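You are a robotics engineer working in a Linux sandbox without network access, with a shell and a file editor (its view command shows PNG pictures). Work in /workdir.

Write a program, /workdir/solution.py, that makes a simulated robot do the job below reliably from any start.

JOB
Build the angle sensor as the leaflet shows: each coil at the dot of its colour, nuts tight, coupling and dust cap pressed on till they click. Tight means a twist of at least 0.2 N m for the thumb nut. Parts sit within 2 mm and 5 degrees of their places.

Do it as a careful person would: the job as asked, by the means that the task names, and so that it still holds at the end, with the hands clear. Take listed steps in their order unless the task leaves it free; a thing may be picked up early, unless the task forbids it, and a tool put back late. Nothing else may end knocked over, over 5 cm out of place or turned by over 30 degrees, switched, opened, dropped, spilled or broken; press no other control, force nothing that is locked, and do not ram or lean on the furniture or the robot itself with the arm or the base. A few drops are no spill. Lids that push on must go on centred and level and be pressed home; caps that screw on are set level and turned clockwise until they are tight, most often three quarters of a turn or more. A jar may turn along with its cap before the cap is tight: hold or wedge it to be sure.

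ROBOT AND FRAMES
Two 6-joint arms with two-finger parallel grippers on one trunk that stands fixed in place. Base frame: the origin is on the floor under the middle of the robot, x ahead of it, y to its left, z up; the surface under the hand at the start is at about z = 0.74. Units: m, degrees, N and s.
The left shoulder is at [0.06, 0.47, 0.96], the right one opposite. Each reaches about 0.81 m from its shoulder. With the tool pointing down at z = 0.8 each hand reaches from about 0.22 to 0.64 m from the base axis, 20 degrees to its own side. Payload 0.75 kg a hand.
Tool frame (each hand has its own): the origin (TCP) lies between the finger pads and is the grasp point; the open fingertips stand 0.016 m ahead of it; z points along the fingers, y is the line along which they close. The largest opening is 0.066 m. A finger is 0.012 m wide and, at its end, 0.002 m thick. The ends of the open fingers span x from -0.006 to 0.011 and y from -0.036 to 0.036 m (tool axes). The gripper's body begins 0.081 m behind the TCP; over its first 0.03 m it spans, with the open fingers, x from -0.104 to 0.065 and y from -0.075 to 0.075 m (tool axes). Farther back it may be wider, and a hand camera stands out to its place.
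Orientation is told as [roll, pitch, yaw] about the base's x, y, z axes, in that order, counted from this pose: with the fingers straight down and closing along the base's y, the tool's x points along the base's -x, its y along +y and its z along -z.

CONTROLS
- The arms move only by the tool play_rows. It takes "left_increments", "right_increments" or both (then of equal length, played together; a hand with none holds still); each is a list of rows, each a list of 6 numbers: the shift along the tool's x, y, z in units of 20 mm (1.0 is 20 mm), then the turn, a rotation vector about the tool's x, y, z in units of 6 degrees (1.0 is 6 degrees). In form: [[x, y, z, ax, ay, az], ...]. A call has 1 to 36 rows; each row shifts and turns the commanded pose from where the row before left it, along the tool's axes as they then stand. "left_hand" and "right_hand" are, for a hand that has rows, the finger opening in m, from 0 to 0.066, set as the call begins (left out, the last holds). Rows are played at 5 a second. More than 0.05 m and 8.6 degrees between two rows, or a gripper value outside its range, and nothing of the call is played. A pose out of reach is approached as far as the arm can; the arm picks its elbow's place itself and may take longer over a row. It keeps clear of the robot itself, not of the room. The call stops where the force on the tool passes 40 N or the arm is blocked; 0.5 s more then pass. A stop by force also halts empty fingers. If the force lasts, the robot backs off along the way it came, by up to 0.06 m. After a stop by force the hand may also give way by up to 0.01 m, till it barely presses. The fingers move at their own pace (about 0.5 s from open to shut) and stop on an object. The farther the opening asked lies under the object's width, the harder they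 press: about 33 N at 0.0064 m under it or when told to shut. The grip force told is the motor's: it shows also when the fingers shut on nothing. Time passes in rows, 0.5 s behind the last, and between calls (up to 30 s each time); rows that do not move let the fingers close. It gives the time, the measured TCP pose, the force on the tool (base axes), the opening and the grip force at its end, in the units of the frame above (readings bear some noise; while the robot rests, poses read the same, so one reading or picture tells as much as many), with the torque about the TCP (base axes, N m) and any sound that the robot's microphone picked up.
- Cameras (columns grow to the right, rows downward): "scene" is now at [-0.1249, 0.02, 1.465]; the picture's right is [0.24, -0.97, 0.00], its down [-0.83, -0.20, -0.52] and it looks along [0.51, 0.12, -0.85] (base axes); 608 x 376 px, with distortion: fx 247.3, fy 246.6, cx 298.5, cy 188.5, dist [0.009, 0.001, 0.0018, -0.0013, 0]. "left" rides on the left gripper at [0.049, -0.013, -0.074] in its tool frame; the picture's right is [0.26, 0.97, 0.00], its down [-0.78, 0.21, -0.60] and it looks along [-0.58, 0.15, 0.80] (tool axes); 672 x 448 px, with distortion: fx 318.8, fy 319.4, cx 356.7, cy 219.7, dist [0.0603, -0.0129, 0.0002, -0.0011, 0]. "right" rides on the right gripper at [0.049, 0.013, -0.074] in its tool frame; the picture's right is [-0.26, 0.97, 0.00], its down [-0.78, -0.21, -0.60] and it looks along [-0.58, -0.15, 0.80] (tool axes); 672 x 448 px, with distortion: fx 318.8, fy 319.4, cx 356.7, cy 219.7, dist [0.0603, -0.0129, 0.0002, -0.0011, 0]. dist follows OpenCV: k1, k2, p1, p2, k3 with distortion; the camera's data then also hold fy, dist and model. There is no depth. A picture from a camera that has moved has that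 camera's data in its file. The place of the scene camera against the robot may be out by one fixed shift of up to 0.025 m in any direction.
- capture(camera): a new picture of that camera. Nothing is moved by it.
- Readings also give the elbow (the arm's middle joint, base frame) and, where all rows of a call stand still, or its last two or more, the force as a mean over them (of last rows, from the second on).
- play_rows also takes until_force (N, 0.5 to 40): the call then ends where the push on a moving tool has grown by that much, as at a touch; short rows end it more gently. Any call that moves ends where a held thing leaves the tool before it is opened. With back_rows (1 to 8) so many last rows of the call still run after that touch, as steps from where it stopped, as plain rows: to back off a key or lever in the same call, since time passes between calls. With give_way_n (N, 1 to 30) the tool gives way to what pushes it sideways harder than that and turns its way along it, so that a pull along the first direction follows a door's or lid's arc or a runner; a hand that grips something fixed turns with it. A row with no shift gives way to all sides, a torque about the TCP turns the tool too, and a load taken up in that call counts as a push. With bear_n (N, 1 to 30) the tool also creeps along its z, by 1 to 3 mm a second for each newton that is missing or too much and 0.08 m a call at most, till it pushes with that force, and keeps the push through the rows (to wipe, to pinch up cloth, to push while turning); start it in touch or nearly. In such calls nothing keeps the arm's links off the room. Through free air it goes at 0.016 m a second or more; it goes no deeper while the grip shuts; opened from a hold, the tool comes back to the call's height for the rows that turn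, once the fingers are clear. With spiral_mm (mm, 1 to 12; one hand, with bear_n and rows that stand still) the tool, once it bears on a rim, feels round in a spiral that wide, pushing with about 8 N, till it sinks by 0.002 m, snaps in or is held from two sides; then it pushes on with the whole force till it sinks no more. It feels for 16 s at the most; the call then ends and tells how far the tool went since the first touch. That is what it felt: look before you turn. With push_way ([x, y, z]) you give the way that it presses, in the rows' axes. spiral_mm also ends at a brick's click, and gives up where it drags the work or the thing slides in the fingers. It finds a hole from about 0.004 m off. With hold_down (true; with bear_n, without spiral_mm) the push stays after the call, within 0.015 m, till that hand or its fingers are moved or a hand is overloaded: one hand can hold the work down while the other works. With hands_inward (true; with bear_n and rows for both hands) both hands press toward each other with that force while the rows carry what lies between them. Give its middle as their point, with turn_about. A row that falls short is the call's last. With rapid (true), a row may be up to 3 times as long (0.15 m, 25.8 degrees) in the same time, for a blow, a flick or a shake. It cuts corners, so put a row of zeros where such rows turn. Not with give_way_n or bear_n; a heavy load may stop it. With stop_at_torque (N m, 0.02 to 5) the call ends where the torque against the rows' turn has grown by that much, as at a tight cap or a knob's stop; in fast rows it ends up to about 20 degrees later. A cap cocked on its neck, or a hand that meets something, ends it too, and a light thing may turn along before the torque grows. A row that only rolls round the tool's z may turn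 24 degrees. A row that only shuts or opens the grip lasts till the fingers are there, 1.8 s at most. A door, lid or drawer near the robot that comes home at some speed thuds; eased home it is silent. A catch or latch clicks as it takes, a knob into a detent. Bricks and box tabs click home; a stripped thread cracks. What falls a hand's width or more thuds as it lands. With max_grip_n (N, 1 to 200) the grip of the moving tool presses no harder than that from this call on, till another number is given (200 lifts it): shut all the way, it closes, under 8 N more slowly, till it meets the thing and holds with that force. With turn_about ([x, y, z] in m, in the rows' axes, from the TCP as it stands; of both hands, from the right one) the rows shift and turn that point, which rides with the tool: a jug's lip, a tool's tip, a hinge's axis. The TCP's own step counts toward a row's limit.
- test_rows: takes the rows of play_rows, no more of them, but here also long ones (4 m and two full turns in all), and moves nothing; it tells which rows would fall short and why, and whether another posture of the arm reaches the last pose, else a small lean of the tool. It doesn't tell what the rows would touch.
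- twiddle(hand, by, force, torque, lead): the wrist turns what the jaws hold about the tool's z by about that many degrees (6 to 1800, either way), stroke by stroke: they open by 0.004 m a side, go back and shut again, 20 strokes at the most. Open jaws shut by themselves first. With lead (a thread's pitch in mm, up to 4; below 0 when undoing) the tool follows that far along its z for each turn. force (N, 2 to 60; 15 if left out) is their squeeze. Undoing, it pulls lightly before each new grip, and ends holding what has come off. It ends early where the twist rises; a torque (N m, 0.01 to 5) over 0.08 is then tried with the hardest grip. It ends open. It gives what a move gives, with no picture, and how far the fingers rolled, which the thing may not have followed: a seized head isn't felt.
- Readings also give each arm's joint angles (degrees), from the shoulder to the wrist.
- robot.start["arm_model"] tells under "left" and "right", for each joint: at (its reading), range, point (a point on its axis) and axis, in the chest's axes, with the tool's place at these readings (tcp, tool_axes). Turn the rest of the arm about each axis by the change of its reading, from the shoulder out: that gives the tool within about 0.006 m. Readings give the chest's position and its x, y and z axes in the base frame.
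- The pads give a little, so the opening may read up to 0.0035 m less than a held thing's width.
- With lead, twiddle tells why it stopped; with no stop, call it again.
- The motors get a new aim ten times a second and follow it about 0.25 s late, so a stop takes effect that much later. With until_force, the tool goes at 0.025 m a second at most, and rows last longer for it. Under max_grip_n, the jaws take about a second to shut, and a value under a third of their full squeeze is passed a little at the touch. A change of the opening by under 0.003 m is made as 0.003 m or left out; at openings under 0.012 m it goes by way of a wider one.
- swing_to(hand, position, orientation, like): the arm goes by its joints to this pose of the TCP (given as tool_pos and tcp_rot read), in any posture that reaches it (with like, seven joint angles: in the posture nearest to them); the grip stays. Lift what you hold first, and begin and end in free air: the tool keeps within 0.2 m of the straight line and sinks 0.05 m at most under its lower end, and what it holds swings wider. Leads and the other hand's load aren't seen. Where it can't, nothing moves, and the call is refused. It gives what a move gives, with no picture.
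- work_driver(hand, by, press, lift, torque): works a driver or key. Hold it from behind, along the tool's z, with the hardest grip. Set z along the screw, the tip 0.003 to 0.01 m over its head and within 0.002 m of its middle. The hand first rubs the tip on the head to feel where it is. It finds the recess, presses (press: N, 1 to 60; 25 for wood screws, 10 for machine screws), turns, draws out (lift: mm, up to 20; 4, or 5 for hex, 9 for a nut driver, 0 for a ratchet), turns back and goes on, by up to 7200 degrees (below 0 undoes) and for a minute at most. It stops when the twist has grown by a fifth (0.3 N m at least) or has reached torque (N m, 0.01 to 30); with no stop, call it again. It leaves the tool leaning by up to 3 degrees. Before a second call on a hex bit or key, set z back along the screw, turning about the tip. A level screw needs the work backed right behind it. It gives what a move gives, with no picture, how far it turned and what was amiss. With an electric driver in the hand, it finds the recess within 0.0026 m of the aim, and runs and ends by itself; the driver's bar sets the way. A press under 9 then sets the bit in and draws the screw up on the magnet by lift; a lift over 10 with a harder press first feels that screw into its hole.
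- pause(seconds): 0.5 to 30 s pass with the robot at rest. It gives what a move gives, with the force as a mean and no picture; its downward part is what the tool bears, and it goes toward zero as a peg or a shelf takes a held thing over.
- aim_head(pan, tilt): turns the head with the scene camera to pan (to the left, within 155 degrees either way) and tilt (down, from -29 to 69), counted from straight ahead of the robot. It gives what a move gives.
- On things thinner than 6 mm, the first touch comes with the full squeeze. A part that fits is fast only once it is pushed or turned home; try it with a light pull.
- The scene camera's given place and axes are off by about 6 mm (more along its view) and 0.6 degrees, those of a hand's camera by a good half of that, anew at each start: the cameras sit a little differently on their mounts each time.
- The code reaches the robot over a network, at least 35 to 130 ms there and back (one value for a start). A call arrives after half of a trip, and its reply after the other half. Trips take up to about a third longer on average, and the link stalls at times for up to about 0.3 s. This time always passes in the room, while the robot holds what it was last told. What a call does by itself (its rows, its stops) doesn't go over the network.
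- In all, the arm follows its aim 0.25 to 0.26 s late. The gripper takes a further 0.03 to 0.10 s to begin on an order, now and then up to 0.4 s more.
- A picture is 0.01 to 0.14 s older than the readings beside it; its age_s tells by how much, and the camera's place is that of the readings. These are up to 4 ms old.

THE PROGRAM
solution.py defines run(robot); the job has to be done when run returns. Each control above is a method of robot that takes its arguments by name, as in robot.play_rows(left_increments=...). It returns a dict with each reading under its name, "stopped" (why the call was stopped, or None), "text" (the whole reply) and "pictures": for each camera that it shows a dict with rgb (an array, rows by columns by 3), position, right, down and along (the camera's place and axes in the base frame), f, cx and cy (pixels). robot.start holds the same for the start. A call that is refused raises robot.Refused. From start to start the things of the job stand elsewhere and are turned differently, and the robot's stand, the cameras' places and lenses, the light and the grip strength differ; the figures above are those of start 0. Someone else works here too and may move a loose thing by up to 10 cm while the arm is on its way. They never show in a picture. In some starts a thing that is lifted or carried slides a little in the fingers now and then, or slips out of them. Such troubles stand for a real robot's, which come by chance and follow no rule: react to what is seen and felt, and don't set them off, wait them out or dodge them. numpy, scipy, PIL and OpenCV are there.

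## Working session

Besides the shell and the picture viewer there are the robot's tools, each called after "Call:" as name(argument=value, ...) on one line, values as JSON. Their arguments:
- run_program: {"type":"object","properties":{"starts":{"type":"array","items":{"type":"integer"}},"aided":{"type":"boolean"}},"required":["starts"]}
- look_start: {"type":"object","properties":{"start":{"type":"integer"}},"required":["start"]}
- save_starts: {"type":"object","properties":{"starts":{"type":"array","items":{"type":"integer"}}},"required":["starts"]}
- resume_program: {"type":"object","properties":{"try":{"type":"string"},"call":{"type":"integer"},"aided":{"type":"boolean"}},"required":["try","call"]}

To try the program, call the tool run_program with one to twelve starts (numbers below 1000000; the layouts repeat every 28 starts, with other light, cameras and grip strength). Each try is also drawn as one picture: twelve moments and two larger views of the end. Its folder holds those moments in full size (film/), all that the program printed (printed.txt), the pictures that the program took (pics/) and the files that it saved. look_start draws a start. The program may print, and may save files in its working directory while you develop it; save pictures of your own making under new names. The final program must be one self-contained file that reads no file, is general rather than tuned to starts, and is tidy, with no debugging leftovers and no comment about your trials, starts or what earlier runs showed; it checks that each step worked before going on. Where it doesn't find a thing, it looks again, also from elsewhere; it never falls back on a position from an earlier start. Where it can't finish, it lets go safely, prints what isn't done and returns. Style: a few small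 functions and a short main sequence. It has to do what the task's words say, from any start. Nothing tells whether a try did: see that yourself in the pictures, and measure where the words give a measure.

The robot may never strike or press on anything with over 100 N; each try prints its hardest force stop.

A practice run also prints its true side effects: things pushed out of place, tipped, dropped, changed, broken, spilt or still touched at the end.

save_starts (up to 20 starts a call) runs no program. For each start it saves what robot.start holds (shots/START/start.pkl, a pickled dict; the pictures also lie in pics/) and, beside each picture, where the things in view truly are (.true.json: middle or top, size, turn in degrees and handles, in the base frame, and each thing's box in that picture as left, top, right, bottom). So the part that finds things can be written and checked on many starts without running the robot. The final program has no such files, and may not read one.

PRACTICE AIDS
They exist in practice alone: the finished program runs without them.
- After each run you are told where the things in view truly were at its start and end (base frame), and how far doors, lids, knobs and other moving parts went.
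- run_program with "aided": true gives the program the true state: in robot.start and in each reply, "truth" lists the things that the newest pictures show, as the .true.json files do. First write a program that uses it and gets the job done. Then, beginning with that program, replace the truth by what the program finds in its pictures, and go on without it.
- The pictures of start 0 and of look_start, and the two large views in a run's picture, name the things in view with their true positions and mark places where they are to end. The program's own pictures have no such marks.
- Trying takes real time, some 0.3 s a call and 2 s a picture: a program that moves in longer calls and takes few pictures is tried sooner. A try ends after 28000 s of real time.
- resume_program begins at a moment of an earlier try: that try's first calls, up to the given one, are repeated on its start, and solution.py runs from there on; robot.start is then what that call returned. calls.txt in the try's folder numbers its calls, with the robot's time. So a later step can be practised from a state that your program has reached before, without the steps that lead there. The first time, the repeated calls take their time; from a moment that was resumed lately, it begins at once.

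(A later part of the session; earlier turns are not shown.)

```bash
cd /workdir && cat src/f_survey.py
```

```text
# ---------------------------------------------------------------- looking over the table

WORK_AREA = Chart(25 * MM, (0.2, 0.78), (-0.55, 0.62)).points(TABLE + 0.01).reshape(-1, 3)


def well_seen(arm, tools, points):
    """For each tool pose, which points the hand camera would show steeply and from near enough."""
    seen = []
    for camera in tools @ arm.mount:
        rays = points - camera[:3, 3]
        pixels = arm.lens.pixels(points, camera)
        clear = arm.lens.shows(pixels[:, None] + [(25, 25), (-25, 25), (0, -25)]).all(1)
        seen.append(clear & (np.linalg.norm(rays, axis=1) < 0.42) & (unit(rays)[:, 2] < -0.68))
    return seen


def survey_poses(bench, points, wanted):
    """Arms and tool poses that between them show each point as often as is wanted."""
    options, covers = [], []
    for arm in bench.arms:
        grid = np.meshgrid(np.arange(-30, 91, 10) * DEG, np.arange(0.25, 0.7, 0.06), [0.95, 1.0], np.array([-15, 0, 15]) * DEG,
                           np.array([-30, 0, 30]) * DEG)
        heading, out, z, tilt, swerve = (g.ravel() for g in grid)
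        heading, out = heading * arm.side + bench.chance.uniform(-5, 5) * DEG, out + bench.chance.uniform(-0.02, 0.02)
        places = shoulder(arm.side) * [1, 1, 0] + np.c_[out * np.cos(heading), out * np.sin(heading), z]
        tools = stack(places, tool_axes(heading + swerve, tilt))
        tools = tools[(arm.room(tools) > 2 * DEG) & (places[:, 0] > 0.22) & (places[:, 1] * arm.side < 0.1)]
        tools = tools[bench.clearance(tools, gripper_points(arm.side, OPEN)[::5]) > 0.04]
        options += [(arm, tool) for tool in tools]
        covers += well_seen(arm, tools, points)
    covers, eyes = np.array(covers, float), np.array([(tool @ arm.mount)[:3, 3] for arm, tool in options])
    wanted, chosen = np.array(wanted, float), []
    while (covers @ wanted).max() > min(4, len(points) / 2):
        best = np.argmax(covers @ wanted)
        chosen.append(options[best])
        wanted = np.maximum(wanted - covers[best], 0)
        covers[np.linalg.norm(eyes - eyes[best], axis=1) < 0.05] = 0
    return sorted(chosen, key=lambda o: (o[0].side, heading_to(o[0], o[1][:3, 3]) * o[0].side))


def survey(bench, points, wanted):
    """Pictures from the hand cameras that show the points."""
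    views = []
    for arm, tool in survey_poses(bench, points, wanted):
        bench.make_way(arm)
        bench.travel(arm, tool, opening=OPEN)
        views.append(arm.look())
        log("survey", views[-1], arm)
    return views


def work_top(bench, head_view):
    """The cells of the chart that belong to this table and do not lie under what stands at its back."""
    mat = head_view.colours(CHART.points(TABLE)) == MAT
    _, labels = cv2.connectedComponents(opened(mat, 0.015).astype(np.uint8))
    near = labels[on_fixture(bench, CHART.points(TABLE), 0.1) & (labels > 0)]
    outline = cv2.convexHull(cv2.findNonZero((labels == np.bincount(near).argmax()).astype(np.uint8)))
    top = cv2.fillConvexPoly(np.zeros(mat.shape, np.uint8), outline, 1)
    top |= np.roll(top, -12, 0) & (CHART.xy[..., 0] < 0.24)
    x, y = np.moveaxis(CHART.xy, -1, 0)
    return (top > 0) & (bench.relief < 0.84) & (x > PLATFORM_EDGE) & (x < 0.8) & (abs(y) < 0.62)


# ---------------------------------------------------------------- finding the parts

SURE, LIKELY = 0.7, 0.33


def colour_shares(views, z):
    """For each colour class, the share of the pictures that show a cell of the chart in it at this height."""
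    points = CHART.points(z)
    votes = np.zeros((BLUE + 1,) + points.shape[:2], np.float32)
    for view in views:
        rays = points - view.camera[:3, 3]
        near = np.nonzero(np.einsum("ijk,ijk->ij", rays, rays) < 2.4 * rays[..., 2] ** 2)
        colours = view.colours(points[near])
        votes[(colours,) + near] += (colours >= 0) * unit(rays[near])[:, 2] ** 2
    return votes / np.maximum(votes.sum(0), 1e-6)


def patches(shares, kind, allowed):
    """Places where a patch of the kind's colour and size stands out from what is round it, the clearest first."""
    span = int((kind.patch + 0.01) / CHART.pitch) + 1
    radius = np.hypot(*np.mgrid[-span:span + 1, -span:span + 1]) * CHART.pitch
    inner, outer = radius < kind.patch, (radius > kind.patch + 0.003) & (radius < kind.patch + 0.01)
    contrast = cv2.filter2D(shares[kind.paint[0][1]].sum(0), -1, inner / inner.sum() - 0.85 * outer / outer.sum())
    peaks = (contrast == cv2.dilate(contrast, disc(2 * kind.patch + 0.006))) & (contrast > 0.22) & allowed
    return CHART.xy[peaks][np.argsort(-contrast[peaks])]


def paint_match(views, kind, places):
    """For each of a stack of poses, how well the pictures' colours agree with the kind's."""
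    shares = []
    for points, colours in kind.paint:
        world = points @ np.swapaxes(places[:, :3, :3], 1, 2) + places[:, None, :3, 3]
        seen = np.array([view.colours(world) for view in views])
        shares.append((np.isin(seen, colours).sum((0, 2)) + 0.5) / ((seen >= 0).sum((0, 2)) + 1))
    return np.mean(shares, 0)


def resting_poses(views, kind, xy, floor):
    """The ways in which a part may rest on a surface at this height with its patch at xy, where its colours fit."""
    if kind.keyed:
        flat = np.array([pose(np.r_[xy, floor + 0.006], rot_z(a)) for a in np.arange(0, 360, 5) * DEG])
        match = paint_match(views, kind, flat)
        best = flat[np.argmax(match + np.roll(match, 1) + np.roll(match, -1))]
        return [best @ pose([0, 0, z], rot_z(a * DEG)) for a in (0, -6, 6) for z in (0.003, -0.005)]
    patch = np.array([0, 0, kind.paint[0][0][0, 2]])
    ways = [(0, 0, patch[2] + 0.002)] + [(180, 0, kind.height - patch[2])] * (not kind.long and not kind.flips)
    ways += [(90, heading, kind.lying) for heading in range(0, 180 if kind.flips else 360, 20)]
    ways += [(19, heading, patch[2] + 0.003) for heading in range(0, 360, 72) if kind.height < 0.03]
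    poses = np.array([pose(np.r_[xy, floor + z], rot_z(heading * DEG) @ rot_y(tilt * DEG)) @ pose(-patch) for tilt, heading, z in ways])
    match = paint_match(views, kind, poses)
    return poses[match > match.max() - 0.3]


def best_views(views, point, radius, count=3):
    """The pictures that show most of what lies round the point, from near and from above."""
    rim = point + np.array([polar(radius, a) + (0,) for a in range(0, 360, 45)] + [(0, 0, 0.02)])
    rays = np.array([view.camera[:3, 3] for view in views]) - point
    shown = np.array([view.shows(view.pixels(rim)).mean() for view in views])
    merit = shown ** 3 * rays[:, 2] / (rays ** 2).sum(1)
    return [views[k] for k in np.argsort(-merit)[:count] if merit[k] > 0.35 * merit.max() and shown[k] > 0.5]


def agreement(views, kind, place, others):
    """How well a part in this pose explains the pictures' edges and colours; a short part is likeliest upright."""
    edges = np.mean([fit_shape([view], kind.shape, place, spread_of(0.7, 0.5), others, (2, 1.5)).score for view in views])
    colours = min(1.0, paint_match(views, kind, place[None])[0] / 0.6)
    return edges * colours * (1 if kind.long or place[2, 2] > 0.8 or kind.flips and place[2, 2] < -0.8 else 0.8) / kind.clarity


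def recognise(views, kind, xy, floor, others):
    """The pose in which a part of this kind explains the pictures best near xy, and how well it does."""
    views = best_views(views, np.r_[xy, floor + 0.01], kind.patch + 0.004)
    best, first = (0.0, None), 0.0
    for guess in resting_poses(views, kind, xy, floor) if views else ():
        spread = spread_of([5, 5, 4 if len(views) > 1 else 2], [7, 7, 10], lever=guess[:3, 3] - carry(guess, kind.shape.middle))
        start = search_shape(views[0], kind.shape, guess, spread, others, 8, 1, (9, 7, 5, 4, 3, 2) if kind.keyed else (4, 3, 2))
        first = max(first, start.score)
        if start.score < max(0.7 * first, 0.2):
            continue
        place = fit_shape(views, kind.shape, guess, spread, others, (4, 3, 2, 2), start.pose).pose
        score = agreement(views, kind, place, others)
        if score > best[0] and -0.005 < kind.shape.lowest(place) - floor < 0.016:
            best = score, place
        if best[0] > 0.78:
            break
    return best


def overlaps(part, bench):
    """Whether a part would take up the same room as the sensor or another part; the board may overhang one."""
    def inside(one, shape, place):
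        within = shape.gap(carry(inv(place) @ one.pose, one.kind.paint[0][0])) < 1.5 * MM
        return within.mean() > (0.6 if shape is BOARD.shape else 0)
    return any(inside(part, *thing) for thing in bench.things()) or any(inside(p, part.shape, part.pose) for p in bench.parts)


def missing(bench):
    """How many parts of each kind are neither fitted nor known to lie somewhere."""
    known = bench.fitted + [part.kind for part in bench.parts]
    return {kind: kind.count - known.count(kind) for kind in KINDS if kind.count > known.count(kind)}


def find_parts(bench, views, allowed, floor):
    """Adds the missing parts that the pictures show on a surface at this height to the bench."""
    low, high, found = colour_shares(views, floor + 0.012), colour_shares(views, floor + 0.023), []
    for kind, count in missing(bench).items():
        for xy in patches(high if kind is SHAFT else low, kind, allowed)[:count + 14]:
            sure = [part for score, part in found if score > SURE]
            if sum(part.kind is kind for part in sure) >= count:
                break
            others = bench.things() + [(part.shape, part.pose) for part in sure]
            if all(shape.gap(carry(inv(place), [np.r_[xy, floor + 0.01]]))[0] > 0 for shape, place in others):
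                score, place = recognise(views, kind, xy, floor, others)
                if score < SURE:
                    score -= 0.12 * sum(other is kind and np.linalg.norm(xy - spot[:2]) < 0.02 for other, spot in bench.doubted)
                if score > LIKELY:
                    found.append((score, Part(kind, shifted(place, max(floor - MM - kind.shape.lowest(place), 0) * UP))))
    for score, part in sorted(found, key=lambda f: -f[0]):
        if part.kind in missing(bench) and not overlaps(part, bench):
            bench.parts.append(part)
            note_part(part, score)


def find_on_rods(bench, views, kind):
    """Adds the board or the plate to the bench if it has come down over the shaft."""
    finds = [recognise(views, kind, bench.base[:2, 3], BASE_TOP + height, bench.things()) for height in (0.038, 0.05)]
    score, place = max(finds, key=lambda find: find[0])
    if score > LIKELY:
        bench.parts.append(Part(kind, place))
        note_part(bench.parts[-1], score)


def chart_table(bench, views):
    """Heights of the mat, of the dark holders on it and of what stands behind them; and where the mat is bare."""
    shares = colour_shares(views, TABLE + 0.002)
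    seen = shares.sum(0) > 0.5
    bench.mat, bench.dark = np.where(seen, shares[MAT] > 0.25, bench.mat), np.where(seen, shares[DARK] > 0.4, bench.dark)
    under = np.any([footprint(part, 0.005 if part.kind.keyed else 0.002) for part in bench.parts] + [seen & False], 0)
    holders = opened(~bench.mat & bench.dark & ~under, 0.007)
    bench.relief = np.maximum(skyline(bench, ~bench.mat & ~grown(holders | under, 0.004), 0.06), TABLE + 0.008 * holders)
    bench.relief[on_fixture(bench, CHART.points(TABLE), 0.002)] = BASE_TOP - 0.008
    bench.relief[CHART.xy[..., 0] < PLATFORM_EDGE] = PLATFORM_TOP
    bench.bare = (bench.relief == TABLE) & (bench.mat | under & ~grown(holders, 0.01))
    for part in bench.parts:
        if part.kind.keyed and part.pose[2, 3] > TABLE + 3 * MM:
            bench.bare &= ~footprint(part, 0.008)


def floors(bench):
    """The surfaces on which a part may lie: their cells and heights."""
    points = CHART.points(TABLE)
    fixture, deck = on_fixture(bench, points), np.linalg.norm(CHART.xy - bench.base[:2, 3], axis=-1) < 0.069
    deck_height = 0.052 if PLATE in bench.fitted else 0.04 if BOARD in bench.fitted else 0.0
    return [(bench.top & ~fixture, TABLE), (fixture & ~deck, BASE_TOP - 0.008), (deck, BASE_TOP + deck_height)]


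def search(bench, around=None, radius=0.13):
    """Looks for the missing parts, round a point or all over the table; more often where the mat is covered."""
    cells = CHART.cells(WORK_AREA)
    keep = bench.top[cells]
    if around is not None:
        keep &= np.linalg.norm(WORK_AREA[:, :2] - around[:2], axis=1) < radius
    views = survey(bench, WORK_AREA[keep], (1 + (around is not None) + grown(~bench.mat, 0.015)[cells])[keep].clip(1, 2))
    for part in list(bench.parts):
        showing = best_views(views, part.middle, part.kind.patch + 0.004)
        near = around is None or np.linalg.norm(part.middle[:2] - around[:2]) < radius
        if near and showing and paint_match(showing, part.kind, part.pose[None])[0] < 0.3:
            bench.parts.remove(part)
    for allowed, floor in floors(bench)[:2 if bench.bare is None else 3]:
        if missing(bench):
            find_parts(bench, views, allowed, floor)
    for kind in missing(bench):
        if kind.keyed and SHAFT in bench.fitted:
            find_on_rods(bench, views, kind)
    chart_table(bench, views)


def first_search(bench, head_view):
    bench.top = work_top(bench, head_view)
    bench.mat = head_view.colours(CHART.points(TABLE)) == MAT
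    bench.dark = np.zeros_like(bench.mat)
    search(bench)
```

```bash
cd /workdir && cat src/i_build.py
```

```text
# ---------------------------------------------------------------- fitting parts to the sensor

GOLDEN_ANGLE = 137.5


class Seat:
    """A part's place in the sensor (mm). The part meets what guides it at gate above that place, and the
    fingers can take it down to short above it. begin gets it onto its guide and finish gets it home."""

    def __init__(self, kind, at, height, gate, begin, finish, short=0.0):
        self.kind, self.pose, self.gate, self.short = kind, pose(np.r_[at, height] * MM), gate * MM, short * MM
        self.begin, self.finish = begin, finish
        self.holes = ROD_HOLES if kind.keyed else np.zeros((1, 3))


def search_offset(count):
    """The next point of a widening spiral, along and across the line of sight; depth is seen less well."""
    return np.array(polar(0.6 * MM * np.sqrt(max(count - 2, 0)), GOLDEN_ANGLE * count)) * [1.5, 0.9]


def sensor_in(bench, view, others):
    """The sensor's pose as this picture has it, which takes out what the calibration leaves.
    The bench follows where the sensor has plainly shifted on its fixture."""
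    fit = fit_shape([view], bench.sensor, bench.base, spread_of(0.8, 0.15), others, reaches=(4, 3, 2, 1.5))
    if fit.score < 0.5:
        wider = search_shape(view, bench.sensor, bench.base, spread_of([1.5, 1.5, 1], 0.3), others, reach=12)
        fit = wider if wider.score > fit.score + 0.05 else fit
    if fit.score < 0.36 and fit.count > 250:
        turned = [search_shape(view, bench.sensor, bench.base @ pose(axes=rot_z(yaw * DEG)), spread_of([4, 4, 0.7], [0.3, 0.3, 3]),
                               others, 22, 3, (8, 6, 4, 3, 2, 2, 1.5)) for yaw in range(-16, 17, 4)]
        fit = max([fit] + [other for other in turned if other.score > fit.score + 0.12], key=lambda f: f.score)
    log("sensor", view, None, fit=fit)
    note_fit("sensor", fit, bench.base, fit.pose)
    shift = step_between(bench.base, fit.pose) * [1, 1, 0, 0, 0, 1]
    if fit.score > 0.4 and fit.count > 250 and np.linalg.norm(shift * [1, 1, 0, 0, 0, 0.06]) > 1.7 * MM:
        note("!! BASE MOVED")
        bench.base = nudged(bench.base, 0.85 * shift)
    return fit.pose if fit.score > 0.3 else bench.base


def shaft_tip(bench):
    return carry(bench.shaft.pose, SHAFT.height * UP)


def look_down(bench, arm, target, steepness):
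    """A picture of a point on the sensor from well above it; steepness is the sine of the sight line's slope."""
    tools = viewpoints(bench, arm, target, (0.16, 0.2), margin=0.02)
    if len(tools):
        slopes = unit((tools @ arm.mount)[:, :3, 3] - target)[:, 2]
        bench.travel(arm, tools[np.argmin(abs(slopes - steepness))], opening=OPEN)
    return arm.look()


def sight_shaft(bench, arm):
    """Looks from above how the shaft leans in its one bearing."""
    view = look_down(bench, arm, bench.base[:3, 3] + 0.05 * UP, 1.0)
    base = sensor_in(bench, view, [(SHAFT.shape, bench.shaft.pose)])
    upright = base @ pose(MM * UP)
    leans = [(0, 0)] + [polar(lean * DEG, heading) for lean in (3.5, 6.5) for heading in range(0, 360, 30)]
    fits = [fit_shape([view], SHAFT.shape, upright, spread_of([0.7, 0.7, 1], [5, 5, 0.1]), [(bench.sensor, base)],
                      start=nudged(upright, np.r_[0, 0, 0, lean, 0])) for lean in leans]
    best = max(fits, key=lambda fit: fit.score)
    log("lean", view, arm, fit=best, kind=SHAFT.name)
    note_fit("lean", best, upright, best.pose)
    if best.score > 0.25:
        bench.shaft.pose = bench.base @ inv(base) @ best.pose


class Fitting:
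    """A held part on its way into its seat."""

    def __init__(self, bench, grip, seat):
        self.bench, self.grip, self.arm, self.seat = bench, grip, grip.arm, seat
        self.headroom = bench.headroom(bench.base @ seat.pose)
        turns, costs = turns_about(bench, grip, lifted(bench.base @ seat.pose, seat.short), self.headroom)
        if costs.min() > 2 * AWKWARD:
            raise Mishap("the %s sits too far askew in the fingers" % seat.kind.name)
        index, self.span = easy_span(costs) if seat.kind is NUT else (costs.argmin(), None)
        self.place = lifted(inv(bench.base) @ turns[index], -seat.short)
        self.home, self.holes = bench.base @ self.place @ grip.hold, grip.on_tool(seat.holes)
        self.sight, self.arm.heard = None, ""

    def aim(self):
        """Looks at the part and the sensor together and sets home, the tool's pose with the part in its seat."""
        view = self.grip.look(self.bench.things())
        base = sensor_in(self.bench, view, [(self.grip.part.shape, self.grip.part.pose)])
        self.home, self.holes = base @ self.place @ self.grip.hold, self.grip.on_tool(self.seat.holes)
        self.sight = unit((self.home[:3, 3] - view.camera[:3, 3]) * [1, 1, 0])
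        note_truth(self.bench, self.grip, base)
        if self.arm.room(self.home) < -2 * DEG:
            raise Mishap("the %s has turned too far in the fingers" % self.seat.kind.name)

    def come_over(self, aside=np.zeros(3)):
        self.bench.travel(self.arm, shifted(self.home, aside + self.headroom * UP))

    def miss(self):
        """From the holes' places in the seat to where they are now."""
        return carry(self.arm.tool, self.holes) - carry(self.home, self.holes)

    def height(self):
        return self.miss()[:, 2].mean()

    def hover(self, height, aside=np.zeros(3)):
        """Rises or sinks to this height over the seat with a firm grip, aims afresh, and comes to rest there."""
        self.arm.goal = self.arm.joints
        self.arm.go(shifted(self.home, aside + (height + 2 * MM) * UP), 6 * MM, opening=0, max_grip_n=FIRM)
        self.aim()
        self.arm.go(shifted(self.home, aside + height * UP), 3 * MM)
        self.arm.settle(shifted(self.home, aside + height * UP), self.holes, 1.2 * MM, 1.5 * MM, 3)

    def peck(self, height, offset, rise=5 * MM * UP, force=5, wiggle=1.3 * MM):
        """Sets the part down at this height, shifted and turned by offset, and rubs it round a little.
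        Returns how it is shifted and turned in the end."""
        arm, centre = self.arm, carry(self.home, self.holes).mean(0)

        def at(step):
            return pose(centre + np.r_[step[:2], height], rot_z(step[2])) @ pose(-centre) @ self.home

        def bearing_on(tool, share=1.0):
            light = min(force, 5) / 2
            return arm.leaning(arm.pressing(tool, self.holes.mean(0), share * (force - light)), share * light * MM)

        touch, twist = at(offset), DEG * self.seat.kind.keyed
        path = [shifted(touch, rise)] * 2 + [shifted(touch, rise * [1, 1, 0.5]), touch, bearing_on(touch, 0.5), bearing_on(touch)]
        rubs = [bearing_on(at(offset + np.r_[polar(wiggle, a), twist * np.sin(1.5 * a * DEG)])) for a in range(0, 451, 90) if wiggle]
        arm.goal = arm.joints
        arm.follow(path + rubs + path[-1:])
        return np.r_[self.miss().mean(0)[:2], turn_of(arm.tool[:3, :3] @ self.home[:3, :3].T)[2] * self.seat.kind.keyed]

    def feel_in(self, gate, depth=2.5 * MM, aside=np.zeros(3), force=5, fresh=True):
        """Pecks at the guide's mouth in a widening pattern till the part sinks in by depth."""
        trim = np.zeros(3)
        for count in range(30):
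            if count % 6 == 0 and (count or fresh):
                self.hover(gate + 5 * MM, aside)
                trim /= 2
            along, across = search_offset(count)
            wanted = along * self.sight + across * np.cross(UP, self.sight)
            wanted[2] = 0.15 * DEG * np.sqrt(count) * np.sin(2.0 * count) * self.seat.kind.keyed
            got = self.peck(gate, wanted + trim, 5 * MM * UP + aside, force)
            note_peck(self, count, got, gate)
            if self.height() < gate - depth:
                centre = carry(self.home, self.holes).mean(0)
                self.home = pose(centre + np.r_[got[:2], 0], rot_z(got[2])) @ pose(-centre) @ self.home
                return
            trim = np.clip(trim + 0.4 * (wanted - got), -3 * np.array([MM, MM, DEG]), 3 * np.array([MM, MM, DEG]))
        raise Mishap("the %s does not go in" % self.seat.kind.name)

    def lower(self):
        """Takes the part down along its guide, shaking it where it sticks."""
        arm = self.arm
        for attempt in range(6):
            before, arm.goal = self.height(), arm.joints
            end = lifted(self.home, max(before - 0.012, 0) if attempt or before < 0.02 else before / 2 - 0.005)
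            path = line_between(arm.tool, end, 3 * MM) + [arm.leaning(end, 3 * MM)]
            if attempt:
                path = [shifted(tool, np.r_[polar(1.2 * MM, 90 * k), 0]) for k, tool in enumerate(path + path[-1:] * 3)] + path[-1:]
            arm.follow(path)
            note("lower", self.miss().mean(0) / MM)
            if self.height() < 1.5 * MM or attempt and self.height() > before - 0.7 * MM:
                break

    def bear_down(self, force):
        note("bear", force, self.miss()[0] / MM, self.arm.heard)
        return self.arm.follow([self.arm.pressing(lifted(self.home, self.height()), self.holes[0], force)] * 3)

    def clicked(self):
        return "snap" in self.arm.heard or "click" in self.arm.heard

    def on_guide(self):
        """Whether the picture shows the part upright and in line with its seat."""
        self.aim()
        off = inv(self.home @ inv(self.grip.hold)) @ self.grip.part.pose
        return off[2, 2] > np.cos(9 * DEG) and np.linalg.norm(off[:2, 3]) < 4 * MM


def press_from_above(fitting, point, opening):
    """Presses on the part with the fingertips, harder and harder, till they have sunk to this point."""
    bench, seat = fitting.bench, fitting.seat
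    ways = {arm: pressing_pose(bench, arm, fitting.grip.part, point, (opening, OPEN)) for arm in bench.arms}
    arm = fitting.arm = min(ways, key=lambda a: ways[a][0] + (a is not fitting.arm))
    (_, tool, tip), over, height = ways[arm], seat.gate + 4 * MM, seat.short
    bench.make_way(arm)
    bench.travel(arm, lifted(tool, over + 0.015), opening=opening)
    arm.go(lifted(tool, over))
    arm.settle(lifted(tool, over), [tip], 0.8 * MM, 2 * MM)
    arm.move(lifted(tool, height), 2 * MM)
    for force in (4, 8, 12, 16, 20, 24, 28, 32, 35):
        before, height = height, (carry(arm.tool, tip) - point)[2]
        note("press", force, (carry(arm.tool, tip) - point) / MM, arm.heard, arm.name[0], ways[arm][0], int(np.arccos(-tool[2, 2]) / DEG))
        if force > 20 and before - 0.3 * MM < height < 0.5 * MM:
            break
        end = arm.pressing(lifted(tool, height), tip, force)
        stuck = 20 <= force <= 28 and height > max(before - 0.5 * MM, MM) and seat.kind is BEARING
        rubs = [shifted(end, np.r_[polar(1.5 * MM, a), 0]) for a in range(0, 451, 90) if stuck]
        if arm.follow(line_between(tool_pose(arm.side, arm.goal), end, 3 * MM) + rubs + [end] * bool(rubs)):
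            break
    arm.goal = arm.joints
    arm.move(lifted(tool, over))
    arm.go(backed(tool, 0.05))


def shows_seated(fitting, view):
    """Whether the picture shows the part in its seat; either way, its pose becomes what the picture shows."""
    bench, part, seat, shape = fitting.bench, fitting.grip.part, fitting.seat, fitting.seat.kind.shape
    base = sensor_in(bench, view, [(shape, part.pose)])
    others, home = [(bench.sensor, base)], base @ seat.pose
    lean = 5 if part.kind is SHAFT else 0.5
    slant = 11 if seat.finish is in_seat and not part.kind.keyed or seat.begin is click_on and fitting.clicked() else 4.25
    tilts = [np.r_[0, 0, 0, polar(tilt * DEG, heading), 0] for tilt, heading in [(0, 0)] + [(5, a) for a in range(0, 360, 60)]]
    seated = max((fit_shape([view], shape, home, spread_of([0.5, 0.5, 0.3], [lean, lean, 0.3]), others, (4, 3, 2, 1.5), nudged(home, tilt))
                  for tilt in tilts[:1 if lean < 1 else None]), key=lambda fit: fit.score)
    starts = [nudged(home, tilt) for tilt in tilts] + [lifted(home, z) for z in np.arange(0.004, seat.gate + 0.002, 0.004)] + [part.pose]
    free = max((fit_shape([view], shape, start, spread_of([0.7, 0.7, 3], [5, 5, 0.5]), others, (5, 3, 2, 1.5)) for start in starts),
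               key=lambda fit: fit.score * min(1, fit.count / (0.6 * seated.count + 1)))
    log("seated", view, fitting.arm, fit=seated, free=tuple(free), kind=part.kind.name)
    note_seated(bench, part, seated, free, home)
    good = [fit for fit in (seated, free) if fit.score > max(0.4 * part.kind.clarity, 0.9 * free.score) and fit.count > 25
            and -3 * MM < fit.pose[2, 3] - home[2, 3] < 1.5 * MM and fit.pose[2, 2] > np.cos(slant * DEG)]
    part.pose = bench.base @ inv(base) @ (good + [free])[0].pose
    return bool(good)


def in_seat(fitting):
    """Lets the part go and looks whether it sits in its seat; one that should have slid home gets a second look from elsewhere."""
    bench, arm, seat = fitting.bench, fitting.arm, fitting.seat
    release(bench)
    arm.grip(OPEN)
    middle = carry(bench.base @ seat.pose, seat.kind.shape.middle)
    return shows_seated(fitting, arm.look()) or seat.finish is in_seat and shows_seated(fitting, look_down(bench, arm, middle, 0.8))


def slide_on(fitting):
    """Takes down a part that slides freely once it has found its guide."""
    seat, gate, aside = fitting.seat, fitting.seat.gate, np.zeros(3)
    if seat.kind.keyed:
        aside = pass_over_shaft(fitting)
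    else:
        fitting.come_over()
    for _ in range(4):
        fitting.feel_in(gate, aside=aside)
        fitting.lower()
        if fitting.height() > seat.gate - 4.5 * MM:
            gate = fitting.height()
        elif fitting.on_guide():
            return
    raise Mishap("the %s does not slide on" % seat.kind.name)


def pass_over_shaft(fitting):
    """Takes the middle hole over the leaning shaft; returns how far aside the part must keep above its gate."""
    bench, arm = fitting.bench, fitting.arm
    lean = shaft_tip(bench) - carry(bench.base, fitting.seat.pose[:3, 3])
    tip, aside = lean[2] - fitting.seat.kind.shape.tubes[0, 2], lean * [1, 1, 0]
    fitting.come_over(aside)
    fitting.hover(lean[2] + 5 * MM, aside)
    if tip - 13 * MM > fitting.seat.gate + 5 * MM:
        arm.go(shifted(fitting.home, 0.8 * aside + (tip - 14 * MM) * UP), 3 * MM)
        return np.zeros(3)
    arm.go(shifted(fitting.home, 0.8 * aside + (fitting.seat.gate + 7 * MM) * UP), 3 * MM)
    return 0.45 * aside


def thread_on(fitting):
    """Takes the board or the plate down the rods, and feels it past the step in them where it catches."""
    if not threaded(fitting.bench, fitting.grip):
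        slide_on(fitting)
    for _ in range(3):
        if fitting.height() > 4 * MM:
            note("ledge", fitting.miss()[:, 2] / MM)
            fitting.feel_in(fitting.height())
            fitting.lower()
            fitting.aim()


def set_into_base(fitting):
    """Feels the rim of the first bearing's seat and starts the bearing in it."""
    fitting.come_over()
    fitting.hover(fitting.seat.gate + 5 * MM)
    fitting.peck(fitting.seat.gate, np.r_[4.5 * MM * fitting.home[:2, 1], 0], wiggle=0)
    note("rim", fitting.height() / MM)
    fitting.feel_in(fitting.height(), 1.0 * MM, fresh=False)


def set_over_shaft(fitting):
    """Takes the second bearing over the shaft's tip and shoulder and starts it in the hub."""
    lean = shaft_tip(fitting.bench) - carry(fitting.bench.base, fitting.seat.pose[:3, 3])
    fitting.come_over(lean * [1, 1, 0])
    fitting.home = shifted(fitting.home, lean * [1, 1, 0])
    fitting.feel_in(lean[2], aside=lean * [1, 1, 0])
    fitting.arm.goal = fitting.arm.joints
    fitting.arm.move(lifted(fitting.home, 0.018), 3 * MM)
    fitting.aim()
    for force in (5, 8, 12, 16, 16, 20, 20, 24):
        fitting.peck(min(fitting.height(), 0.013), np.zeros(3), 2 * MM * UP, force)
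        note("shoulder", force, fitting.miss()[0] / MM)
        if fitting.height() < 0.009:
            break


def click_on(fitting):
    """Sets a part on its plug and bears down on it till it clicks."""
    fitting.come_over()
    for gate in fitting.seat.gate - np.arange(3) * MM:
        fitting.feel_in(gate, 2 * MM, force=9)
        fitting.bear_down(10)
        if fitting.height() < gate - 3.2 * MM:
            break
    for force in (15, 20, 24, 28):
        if fitting.clicked() or fitting.bear_down(force):
            break


def press_home(fitting):
    """Presses a part that sits on its guide till it is seen in its seat; if it is cocked, first on its high edge."""
    bench, part, kind = fitting.bench, fitting.grip.part, fitting.seat.kind
    pressed = fitting.clicked()
    for _ in range(6):
        if in_seat(fitting) and pressed:
            return True
        top = carry(bench.base @ fitting.seat.pose, kind.height * UP)
        if pressed and np.linalg.norm(part.middle[:2] - top[:2]) > 5 * MM:
            break
        if part.pose[2, 2] < np.cos(4.25 * DEG) and pressed:
            press_from_above(fitting, top - 0.4 * kind.width * unit(part.pose[:3, 2] * [1, 1, 0]), 0.0)
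        press_from_above(fitting, top, max(kind.width - 0.012, 0.012))
        pressed = True
    return False


# ---------------------------------------------------------------- the thumb nuts

PITCH, TURN = 1 * MM, 2 * np.pi
TIGHT = 0.2


def easy_span(costs):
    """The index of the easiest turn at which to start a nut, and the clockwise angles between which the hand can swing from there."""
    index = np.argmin(np.max([np.roll(costs, k) for k in range(16)], 0) + costs)
    easy = np.roll(costs, -index) < costs[index] + 2
    back, on = (len(list(itertools.takewhile(bool, way))) for way in (easy[1:26], easy[:-36:-1]))
    return index, np.array([-back, max(on, 10)]) * TURN / len(costs)


def sweep(fitting, start, end, height, offset=np.zeros(2), pace=7.5 * DEG):
    """The tool's poses as it goes round the nut; angles count clockwise from home."""
    centre = carry(fitting.home, fitting.holes[0])
    return [pose(centre + np.r_[offset, height], rot_z(-angle)) @ pose(-centre) @ fitting.home
            for angle in np.linspace(start, end, int(abs(end - start) / pace) + 2)]


def start_thread(fitting):
    """Sets the nut on its rod and turns it till a light pull no longer lifts it."""
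    arm, gate, arc = fitting.arm, fitting.seat.gate, fitting.span[1]
    note("arc", fitting.span / DEG)
    fitting.come_over()
    for count in range(10):
        fitting.hover(gate + 5 * MM)
        along, across = search_offset(count and 2 * count + 2)
        wanted, trim = along * fitting.sight + across * np.cross(UP, fitting.sight), np.zeros(3)
        for _ in range(4):
            got = fitting.peck(gate, wanted + trim, force=3, wiggle=0)
            note_peck(fitting, count, got, gate)
            if np.linalg.norm(got - wanted) < 0.5 * MM:
                break
            trim += 0.6 * np.clip(wanted - got, -3 * MM, 3 * MM)
        if fitting.height() < gate - 4 * MM:
            continue
        arm.follow([arm.pressing(tool, fitting.holes[0], 4) for tool in sweep(fitting, 0, arc, fitting.height(), (wanted + trim)[:2])])
        note_stroke(fitting, arc, False)
        if not arm.comes_free():
            return
        arm.glide(sweep(fitting, arc, 0, gate + 7 * MM))
    raise Mishap("the nut does not take the thread")


def regrip(fitting, height, pace):
    """Lets the nut go, goes back to the start of the stroke and takes it again."""
    arm, middle = fitting.arm, fitting.span.mean()
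    angle = wrap(-yaw_of(arm.tool @ inv(fitting.home)) - middle) + middle
    path = sweep(fitting, angle, fitting.span[0], height, pace=pace)
    arm.glide(path[:1] + path, opening=NUT.width + 2 * SLACK, rapid=True)
    note("  back", fitting.miss()[0] / MM, nut_truth(fitting))
    arm.settle(path[-1], fitting.holes, 1.8 * MM, 2.5 * MM)
    arm.grip(0)
    if abs(arm.width + MM - NUT.width) > 3 * MM:
        raise Mishap("the nut came off its rod")
    fitting.bench.hold(fitting.grip)


def tighten(fitting):
    """Runs the nut down stroke by stroke, at last in small steps, till the wrist feels that it is tight."""
    arm, thread = fitting.arm, TURN * fitting.seat.gate / PITCH
    pace = 22 * DEG / (1 + 1.5 * np.hypot(*fitting.home[:2, 2]))
    turned, twists = fitting.span[1], []
    arm.grip(NUT.width + 2 * SLACK)
    while turned < thread + 2.5 * TURN:
        angle, height = fitting.span[0], max(thread - turned, 0) * PITCH / TURN - 2 * MM
        regrip(fitting, height, pace)
        while angle < fitting.span[1]:
            end = min(angle + max(thread - turned, 12 * DEG), fitting.span[1])
            arm.follow(sweep(fitting, angle, end, height, pace=pace)[1:], rapid=True)
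            angle, turned, twists = end, turned + end - angle, twists + [arm.twist]
            note_stroke(fitting, turned, False)
            if np.sort(twists)[-2:].mean() > np.percentile(twists, 25) + 1.55 * TIGHT:
                return in_seat(fitting) or turned > thread - TURN
    return in_seat(fitting) and max(twists) > np.percentile(twists, 25) + TIGHT


# ---------------------------------------------------------------- the job

def seats(bench):
    """The seats in the leaflet's order; within a step, the hardest to reach comes first."""
    def far_first(step):
        def distance(seat):
            return min(np.linalg.norm(carry(bench.base, seat.pose[:3, 3]) - shoulder(arm.side)) for arm in bench.arms)
        return sorted(step, key=distance, reverse=True)

    coils = [COILS[max(COILS, key=lambda colour: votes[colour])] for votes in bench.dots]
    return [Seat(BEARING, (0, 0), 0, 5.8, set_into_base, press_home, short=4.5),
            *far_first(Seat(kind, at, 0, 25, slide_on, in_seat) for kind, at in zip(coils, CORES)),
            Seat(SHAFT, (0, 0), 1, 9, slide_on, in_seat),
            *far_first(Seat(SPACER, at, 0, 57.4, slide_on, in_seat) for at in RODS),
            Seat(BOARD, (0, 0), 38, 19.4, thread_on, in_seat),
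            Seat(PLATE, (0, 0), 40, 17.4, thread_on, in_seat),
            Seat(BEARING, (0, 0), 56, 10, set_over_shaft, press_home, short=4.5),
            *far_first(Seat(NUT, at, 52, 5.4, start_thread, tighten) for at in RODS),
            Seat(CAP, CONNECTOR, 54, 10, click_on, press_home),
            Seat(COUPLING, (0, 0), 70, 10, click_on, press_home)]


def add_to_sensor(bench, part, seat):
    bench.parts.remove(part)
    bench.fitted.append(seat.kind)
    if seat.kind is SHAFT:
        bench.shaft = part
        return
    bench.sensor = bench.sensor.joined(part.shape, seat.pose[:3, 3])
    if seat.begin is set_over_shaft:
        bench.sensor, bench.shaft = bench.sensor.joined(SHAFT.shape, MM * UP), None


def fit(bench, grip, seat):
    """Gets a part that is in the hand, or already fast on its guide, into its seat; tells whether it is."""
    fitting = Fitting(bench, grip, seat)
    try:
        if bench.grip:
            seat.begin(fitting)
        else:
            bench.travel(grip.arm, backed(fitting.home, 0.05))
    except Slip:
        if np.linalg.norm(fitting.miss().mean(0)) > seat.gate + (0.012 if seat.finish is in_seat else -2 * MM):
            raise
    return seat.finish(fitting)


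def install(bench, seat):
    """Fetches and fits one part; tells whether it sits in its seat."""
    def goal(part):
        place = lifted(bench.base @ seat.pose, seat.short)
        return Station(bench, part, place, bench.headroom(place), 5, 60 * DEG * (seat.kind is NUT))

    if bench.shaft and seat.kind in (BOARD, PLATE, BEARING):
        sight_shaft(bench, min(bench.arms, key=lambda arm: np.linalg.norm(arm.tool[:3, 3] - bench.base[:3, 3])))
    grip = fetch(bench, seat.kind, goal)
    if not fit(bench, grip, seat):
        print("The %s is not in its seat yet." % seat.kind.name)
        return False
    add_to_sensor(bench, grip.part, seat)
    return True


def look_round(bench):
    """Finds the base and the parts; tells whether both hands have seen the base."""
    head_view = find_base(bench)
    if any(sum(sighting[0] is arm for sighting in bench.sightings) < 3 for arm in bench.arms):
        return False
    first_search(bench, head_view)
    return True


def clear_hands(bench):
    """Puts down what is still held and takes both hands aside."""
    if bench.grip:
        recover(bench)
    for arm in bench.arms if bench.sightings else ():
        bench.park(arm)
    return True


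def persist(bench, step, *details, tries=8):
    """Tries a step till it works, getting the hands clear after each mishap; tells whether it did."""
    trouble = False
    for _ in range(tries):
        try:
            if trouble:
                recover(bench)
            trouble = False
            if step(bench, *details):
                return True
        except (Mishap, bench.robot.Refused, ValueError) as mishap:
            note_trace()
            print("Trying again:", mishap)
            trouble = True
    return False


def run(robot):
    bench = Bench(robot)
    if persist(bench, look_round, tries=3):
        to_do = seats(bench)
        while to_do and persist(bench, install, to_do[0]):
            to_do.pop(0)
        print("Not fitted: " + ", ".join(seat.kind.name for seat in to_do) if to_do else "The angle sensor is built.")
    else:
        print("Nothing is fitted: the sensor's base was not found.")
    persist(bench, clear_hands, tries=3)
```

```bash
cd /workdir && cat src/g_plan.py && cat sub.py mk.sh sm.sh nt.sh exp/full.py
```

```text
# ---------------------------------------------------------------- choosing grasps

TILTS = np.r_[-165:-60:15, -60:60:5, 60:181:15] * DEG
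HEADINGS = np.arange(0, 360, 7.5) * DEG
SLACK, LIFT = 4 * MM, 0.05
REGRASP, AWKWARD = 2.5, 12.0
ANCHORS = [(0.28, 0), (0.38, 0)] + [(x, way * y) for way in (1, -1) for x, y in ((0.33, 0.14), (0.33, 0.33), (0.47, 0.25))]
Move = namedtuple("Move", "part arm hold place")


def backed(tools, distance):
    """The tool drawn back half along its fingers and half upward."""
    out = np.array(tools)
    out[..., :3, 3] += distance * unit(UP - out[..., :3, 2])
    return out


def lifted(tools, height):
    out = np.array(tools)
    out[..., 2, 3] += height
    return out


@functools.cache
def holds(kind):
    """Tool poses in the part's frame, by tilt and heading, and which of them keep the hand off the rest of the part."""
    tilt, heading = (g.ravel() for g in np.meshgrid(TILTS, HEADINGS, indexing="ij"))
    axes = tool_axes(heading, tilt)
    lean = np.clip(tilt / (40 * DEG), -1, 1) * (abs(tilt) < 61 * DEG) * (not kind.long)
    pinch = np.c_[4 + 2 * lean, 0 * lean, 12.8 - 0.5 * abs(lean)] * MM
    tools = stack(kind.grip - (axes @ pinch[..., None])[..., 0], axes).reshape(len(TILTS), -1, 4, 4)
    cloud = gripper_points(1, kind.width + 2 * SLACK)
    return tools, np.array([kind.shape.gap(carry(tool, cloud)).min() > MM for tool in tools[:, 0]])


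def gap_cost(gap):
    return np.exp(np.minimum((2 - gap / MM) / 1.5, 6))


def reach_costs(arm, tools, lift, weight):
    """How awkward tool poses are for the joints, and how far they lean."""
    costs = np.full(tools.shape[:-2], np.inf)
    steep = tools[..., 2, 2] < -0.49
    if steep.any():
        some = tools[steep]
        room = np.min([arm.room(way) for way in (lifted(some, -2 * MM), backed(some, 0.05), lifted(some, lift))], 0)
        lean, strain = 1 + some[:, 2, 2], 1.5 * np.exp(-abs(room) / (2.5 * DEG)) + 5 * (room < 0)
        strain += sum(2.5 * (abs(joints_for(arm.side, some) - snag).max(-1) < 15 * DEG) for snag in arm.snags)
        costs[steep] = np.where(room > -DEG, strain + weight * lean * (1 + 3 * lean), np.inf)
    return costs


def gape(kind):
    """The opening with which the hand looks at a part before it takes it; a large one would be hidden by the fingers."""
    return OPEN if kind.keyed or kind.long else kind.width + 2 * SLACK


def crowding(bench, arm, part, tools, lift):
    """How near the open hand comes to other things in these poses, on its way there and lifted from there."""
    near, wide = (gripper_points(arm.side, opening) for opening in (part.kind.width + 2 * SLACK, gape(part.kind)))
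    ways = [(tools, near), (backed(tools, 0.02), near[::2]), (backed(tools, 0.05), wide[::3]),
            (lifted(tools, lift / 2), near[::3]), (lifted(tools, lift), near[::5])]
    return gap_cost(np.min([bench.clearance(way, cloud, [part], 0.01) for way, cloud in ways], 0))


def hand_costs(bench, arm, part, tools, lift):
    costs = reach_costs(arm, tools, lift, 2)
    good = np.isfinite(costs)
    if good.any():
        costs[good] += crowding(bench, arm, part, tools[good], lift)
    return costs


class Station:
    """A pose in which a part is taken up or put down, and what each hold of each arm costs there.
    At first only the table is allowed for. The hand must be able to swing round the part by arc."""

    def __init__(self, bench, part, place, lift=LIFT, weight=2, arc=0.0):
        options, free = holds(part.kind)
        self.part, self.place, self.lift, self.arc, self.tools = part, place, lift, arc, place @ options
        self.reach = np.array([reach_costs(arm, self.tools, lift, weight) for arm in bench.arms])
        self.reach[:, ~free] = np.inf
        good = np.isfinite(self.reach).any(0)
        cloud = gripper_points(1, part.kind.width + 2 * SLACK)
        self.costs, self.checked = self.reach.copy(), [False, False]
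        self.costs[:, good] += gap_cost((self.tools[good, 2, :3] @ cloud.T).min(1, initial=1) + self.tools[good, 2, 3] - TABLE)
        self.sum_up()

    def check(self, bench, index):
        good = self.costs[index] < AWKWARD
        if good.any():
            self.costs[index][good] = self.reach[index][good] + crowding(bench, bench.arms[index], self.part, self.tools[good], self.lift)
        self.checked[index] = True
        self.sum_up()

    def sum_up(self):
        """A round part can be put down with any heading, so that only the tilt of a hold counts for it."""
        costs = maximum_filter1d(np.where(self.costs < AWKWARD, self.costs, 1e3), 1 + int(self.arc / HEADINGS[1]), mode="wrap")
        costs = costs + 0.3 * (TILTS < 0)[:, None]
        self.summary = (costs if self.part.kind.keyed else costs.min(2, keepdims=True)).astype(np.float32)


def hardship(bench, part, place):
    """What the easiest hold costs that takes the part up from this pose."""
    station = Station(bench, part, place)
    for index in range(len(bench.arms)):
        station.check(bench, index)
    return station.summary.min()


def shut_in(bench, part):
    """Whether the part lies where the finished sensor would leave the hands little room to take it."""
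    if part.middle[0] < bench.base[0, 3]:
        return False
    later = copy.copy(bench)
    later.sensor = bench.sensor.joined(PLATE.shape, 40 * MM * UP).joined(SHAFT.shape, MM * UP)
    return hardship(later, part, part.pose) > 3


def stances(part):
    """The poses that the part may be taken to have."""
    over = part.pose @ pose([0, 0, part.kind.height], rot_y(np.pi))
    return [place for place in [part.pose] + [over] * part.kind.flips if place[2, 2] > -0.5 or not part.kind.flips]


def elbow_room(bench, part):
    """For each cell of the chart, how far the mat round it is bare but for this part."""
    free = bench.bare & bench.top
    for other in bench.parts:
        if other is not part:
            free &= ~footprint(other, 0.004)
    return cv2.distanceTransform(free.astype(np.uint8), cv2.DIST_L2, 5) * CHART.pitch


def free_spots(bench, part):
    """Places on the bare mat with room for the part and the fingers."""
    room, plenty = elbow_room(bench, part), part.shape.size + (0.009 if part.kind.keyed else 0.025)
    spots = []
    for anchor in ANCHORS:
        merit = np.minimum(room, plenty) - 0.12 * np.linalg.norm(CHART.xy - anchor, axis=-1)
        cell = np.unravel_index(np.where(room > part.shape.size + 0.004, merit, -1).argmax(), room.shape)
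        if room[cell] > part.shape.size + 0.004 and all(np.linalg.norm(CHART.xy[cell] - spot) > 0.03 for spot in spots):
            spots.append(CHART.xy[cell])
    return spots


def rests(bench, part, lying):
    """Poses in which the part can be set down on the mat: upright, and on its side if asked for."""
    kind, yaws = part.kind, np.arange(0, 360, 30) * DEG
    ways = [pose(axes=rot_z(yaw)) for yaw in (yaws if kind.keyed else yaws[:1])]
    if lying and not kind.keyed:
        ways += [pose(kind.lying * UP, rot_z(yaw) @ rot_y(np.pi / 2)) @ pose(-kind.shape.middle) for yaw in yaws]
    return [shifted(way, np.r_[spot, TABLE]) for spot in free_spots(bench, part) for way in ways]


def easiest_route(bench, goal, starts, between, regrasp):
    """The cost of the easiest way from any start to the goal, and its first move."""
    stations = [goal] + starts + between
    while True:
        costs = np.array([station.summary.ravel() for station in stations])
        links = np.array([(costs + row).min(1) for row in costs]) + regrasp
        links[1:1 + len(starts)] = 1e4
        total, onward = dijkstra(links, indices=0, return_predecessors=True)
        path = [1 + np.argmin(total[1:1 + len(starts)])]
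        if total[path[0]] > 500:
            return np.inf, None
        while path[-1]:
            path.append(onward[path[-1]])
        legs = [(stations[a], stations[b], np.unravel_index((costs[a] + costs[b]).argmin(), goal.summary.shape))
                for a, b in zip(path, path[1:])]
        unchecked = [(station, way[0]) for a, b, way in legs for station in (a, b) if not station.checked[way[0]]]
        if not unchecked:
            break
        unchecked[0][0].check(bench, unchecked[0][1])
    start, end, (arm, tilt, heading) = legs[0]
    if not start.part.kind.keyed:
        heading = start.costs[arm, tilt].argmin()
    note("route", start.part.kind.name, len(legs), bench.arms[arm].name, total[path[0]] - regrasp, TILTS[tilt] / DEG, start.costs[arm, tilt, heading], end.summary[arm, tilt].min())
    return total[path[0]] - regrasp, (start, arm, inv(start.place) @ start.tools[tilt, heading], None if end is goal else end.place)


def plan(bench, parts, goal, regrasp):
    """The next move that brings one of these parts nearer the goal; its place is None if it leads to the goal."""
    starts = [Station(bench, part, place, bench.headroom(part.pose)) for part in parts for place in stances(part)]
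    cost, first = easiest_route(bench, goal, starts, [], regrasp)
    if cost > regrasp + 1:
        lying = any(start.place[2, 2] < 0.7 for start in starts)
        between = [Station(bench, parts[0], place) for place in rests(bench, parts[0], lying)]
        cost, first = easiest_route(bench, goal, starts, between, regrasp)
    if first is None:
        return None
    start, arm, hold, place = first
    start.part.pose = start.place
    return Move(start.part, bench.arms[arm], hold, place)


def turns_about(bench, grip, place, lift):
    """The place turned about the part's axis in even steps, and what it costs to bring the held part to each."""
    yaws = np.arange(0, 360, 360 if grip.part.kind.keyed else 4) * DEG
    places = np.array([place @ pose(axes=rot_z(yaw)) for yaw in yaws])
    return places, hand_costs(bench, grip.arm, grip.part, places @ grip.hold, lift)


def pressing_pose(bench, arm, part, point, openings, weight=5, headings=HEADINGS):
    """The cost of the squarest way to set the fingertips on a point, the tool's pose and the spot that touches.
    The hand has the first opening there and the second when it is drawn back."""
    tilt, heading = (g.ravel() for g in np.meshgrid(np.arange(-50, 51, 5) * DEG, headings))
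    axes, tips = tool_axes(heading, tilt), (np.outer(np.sign(tilt), [5, 0, 0]) + [4, 0, 15.6]) * MM
    tools = stack(point - (axes @ tips[..., None])[..., 0], axes)
    costs = reach_costs(arm, tools, 0.03, weight) + 0.05 * np.linalg.norm(axes - arm.tool[:3, :3], axis=(1, 2))
    good = np.isfinite(costs)
    if good.any():
        near, wide = (gripper_points(arm.side, opening) for opening in openings)
        ways = [(tools[good], near), (lifted(tools[good], 0.01), near[::2]), (backed(tools[good], 0.05), wide[::3])]
        costs[good] += gap_cost(np.min([bench.clearance(way, cloud, [part], 0.01) for way, cloud in ways], 0) - MM)
    best = costs.argmin()
    if headings is HEADINGS and costs[best] > 1.5:
        return pressing_pose(bench, arm, part, point, openings, weight, heading[best] + np.arange(-6, 6.1, 1.5) * DEG)
    return costs[best], tools[best], tips[best]


def drag_steps(bench, arm, part, tool, tip, step):
    """The tool's poses, for as long as there is room, as its tip draws the part on step by step and it swings to keep clear."""
    room = elbow_room(bench, part)
    rim = np.array([polar(part.kind.patch, a) + (0,) for a in range(0, 360, 10)])
    for middle in part.middle + np.outer(range(1, 19), step):
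        axes = np.array([rot_z(swerve * DEG) @ tool[:3, :3] @ rot_y(tilt * DEG)
                         for swerve in (0, -3, 3, -6, 6) for tilt in (0, -2, 2)])
        tools = stack(carry(tool, tip) + step - axes @ tip, axes)
        costs = reach_costs(arm, tools, 0.03, 0.5) + gap_cost(bench.clearance(tools, gripper_points(arm.side, 0.0), [part], 0.01))
        if costs.min() > 4 or room[CHART.cells(middle)] < part.kind.patch / 2 or bench.gap(middle + rim, [part], 0.01) < 3 * MM:
            return
        tool = tools[costs.argmin()]
        yield tool


def drag_way(bench, arm, part, tool, tip):
    """The tool's poses that best drag the part over the mat by its tip, and how hard the part is to take from there."""
    ways = [(None, np.inf)]
    for heading in range(0, 360, 12):
        step = np.r_[polar(4 * MM, heading), 0]
        tools = list(drag_steps(bench, arm, part, tool, tip, step))
        ways += [(tools[:count], hardship(bench, part, shifted(part.pose, count * step)) + 0.01 * count)
                 for count in (4, 8, 12, 17) if count < len(tools)]
    return min(ways, key=lambda way: way[1])
def sub(f,a,b,n=1):
    f=f if '/' in f else [g for g in __import__('glob').glob('/workdir/src/*.py') if g.split('/')[-1].startswith(f)][0]
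    s=open(f).read();assert s.count(a)>=1,(f,a);assert n!=1 or s.count(a)==1,('many',f,a);open(f,'w').write(s.replace(a,b))
def between(f,a,b,new):
    f=[g for g in __import__('glob').glob('/workdir/src/*.py') if g.split('/')[-1].startswith(f)][0]
    s=open(f).read();i=s.index(a);j=s.index(b,i) if b else len(s);open(f,'w').write(s[:i]+new+s[j:])
#!/bin/bash
cd /workdir; cat src/*.py exp/lib.py $(for f in "$@"; do echo exp/$f.py; done) > solution.py; python -c "import ast;ast.parse(open('solution.py').read())"
#!/bin/bash
# sm.sh RUN : summary of troubles
for d in /workdir/runs/$1_*; do echo "== $(basename $d) $(( ($(stat -c %Y $d/printed.txt) - $(stat -c %Y $d/solution.py))/60 )) min: $(grep ===== $d/notes.txt | awk '{if(p)printf "%d ",$1-p;p=$1}')"; awk '/=====/{k=$3} /!!/{n=$1;$1="";$2="";s=k":"$0; c[s]++; if(c[s]==1){o[++m]=s;f[s]=n}} END{for(i=1;i<=m;i++)print "   ",f[o[i]],c[o[i]]"x",o[i]}' $d/notes.txt | sed 's/Trying again: //' | cut -c1-90; done
#!/bin/bash
# nt.sh run from to
awk -v a=${2:-0} -v b=${3:-99999} '$1>=a && $1<=b' /workdir/runs/$1/notes.txt | cut -c1-${W:-170}
def run(robot):
    bench=recorded(robot)
    try: persist(bench,look_round,tries=3);note('sightings',[sum(s[0] is a for s in bench.sightings) for a in bench.arms])
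    finally: dump(bench)
    build(bench)
```

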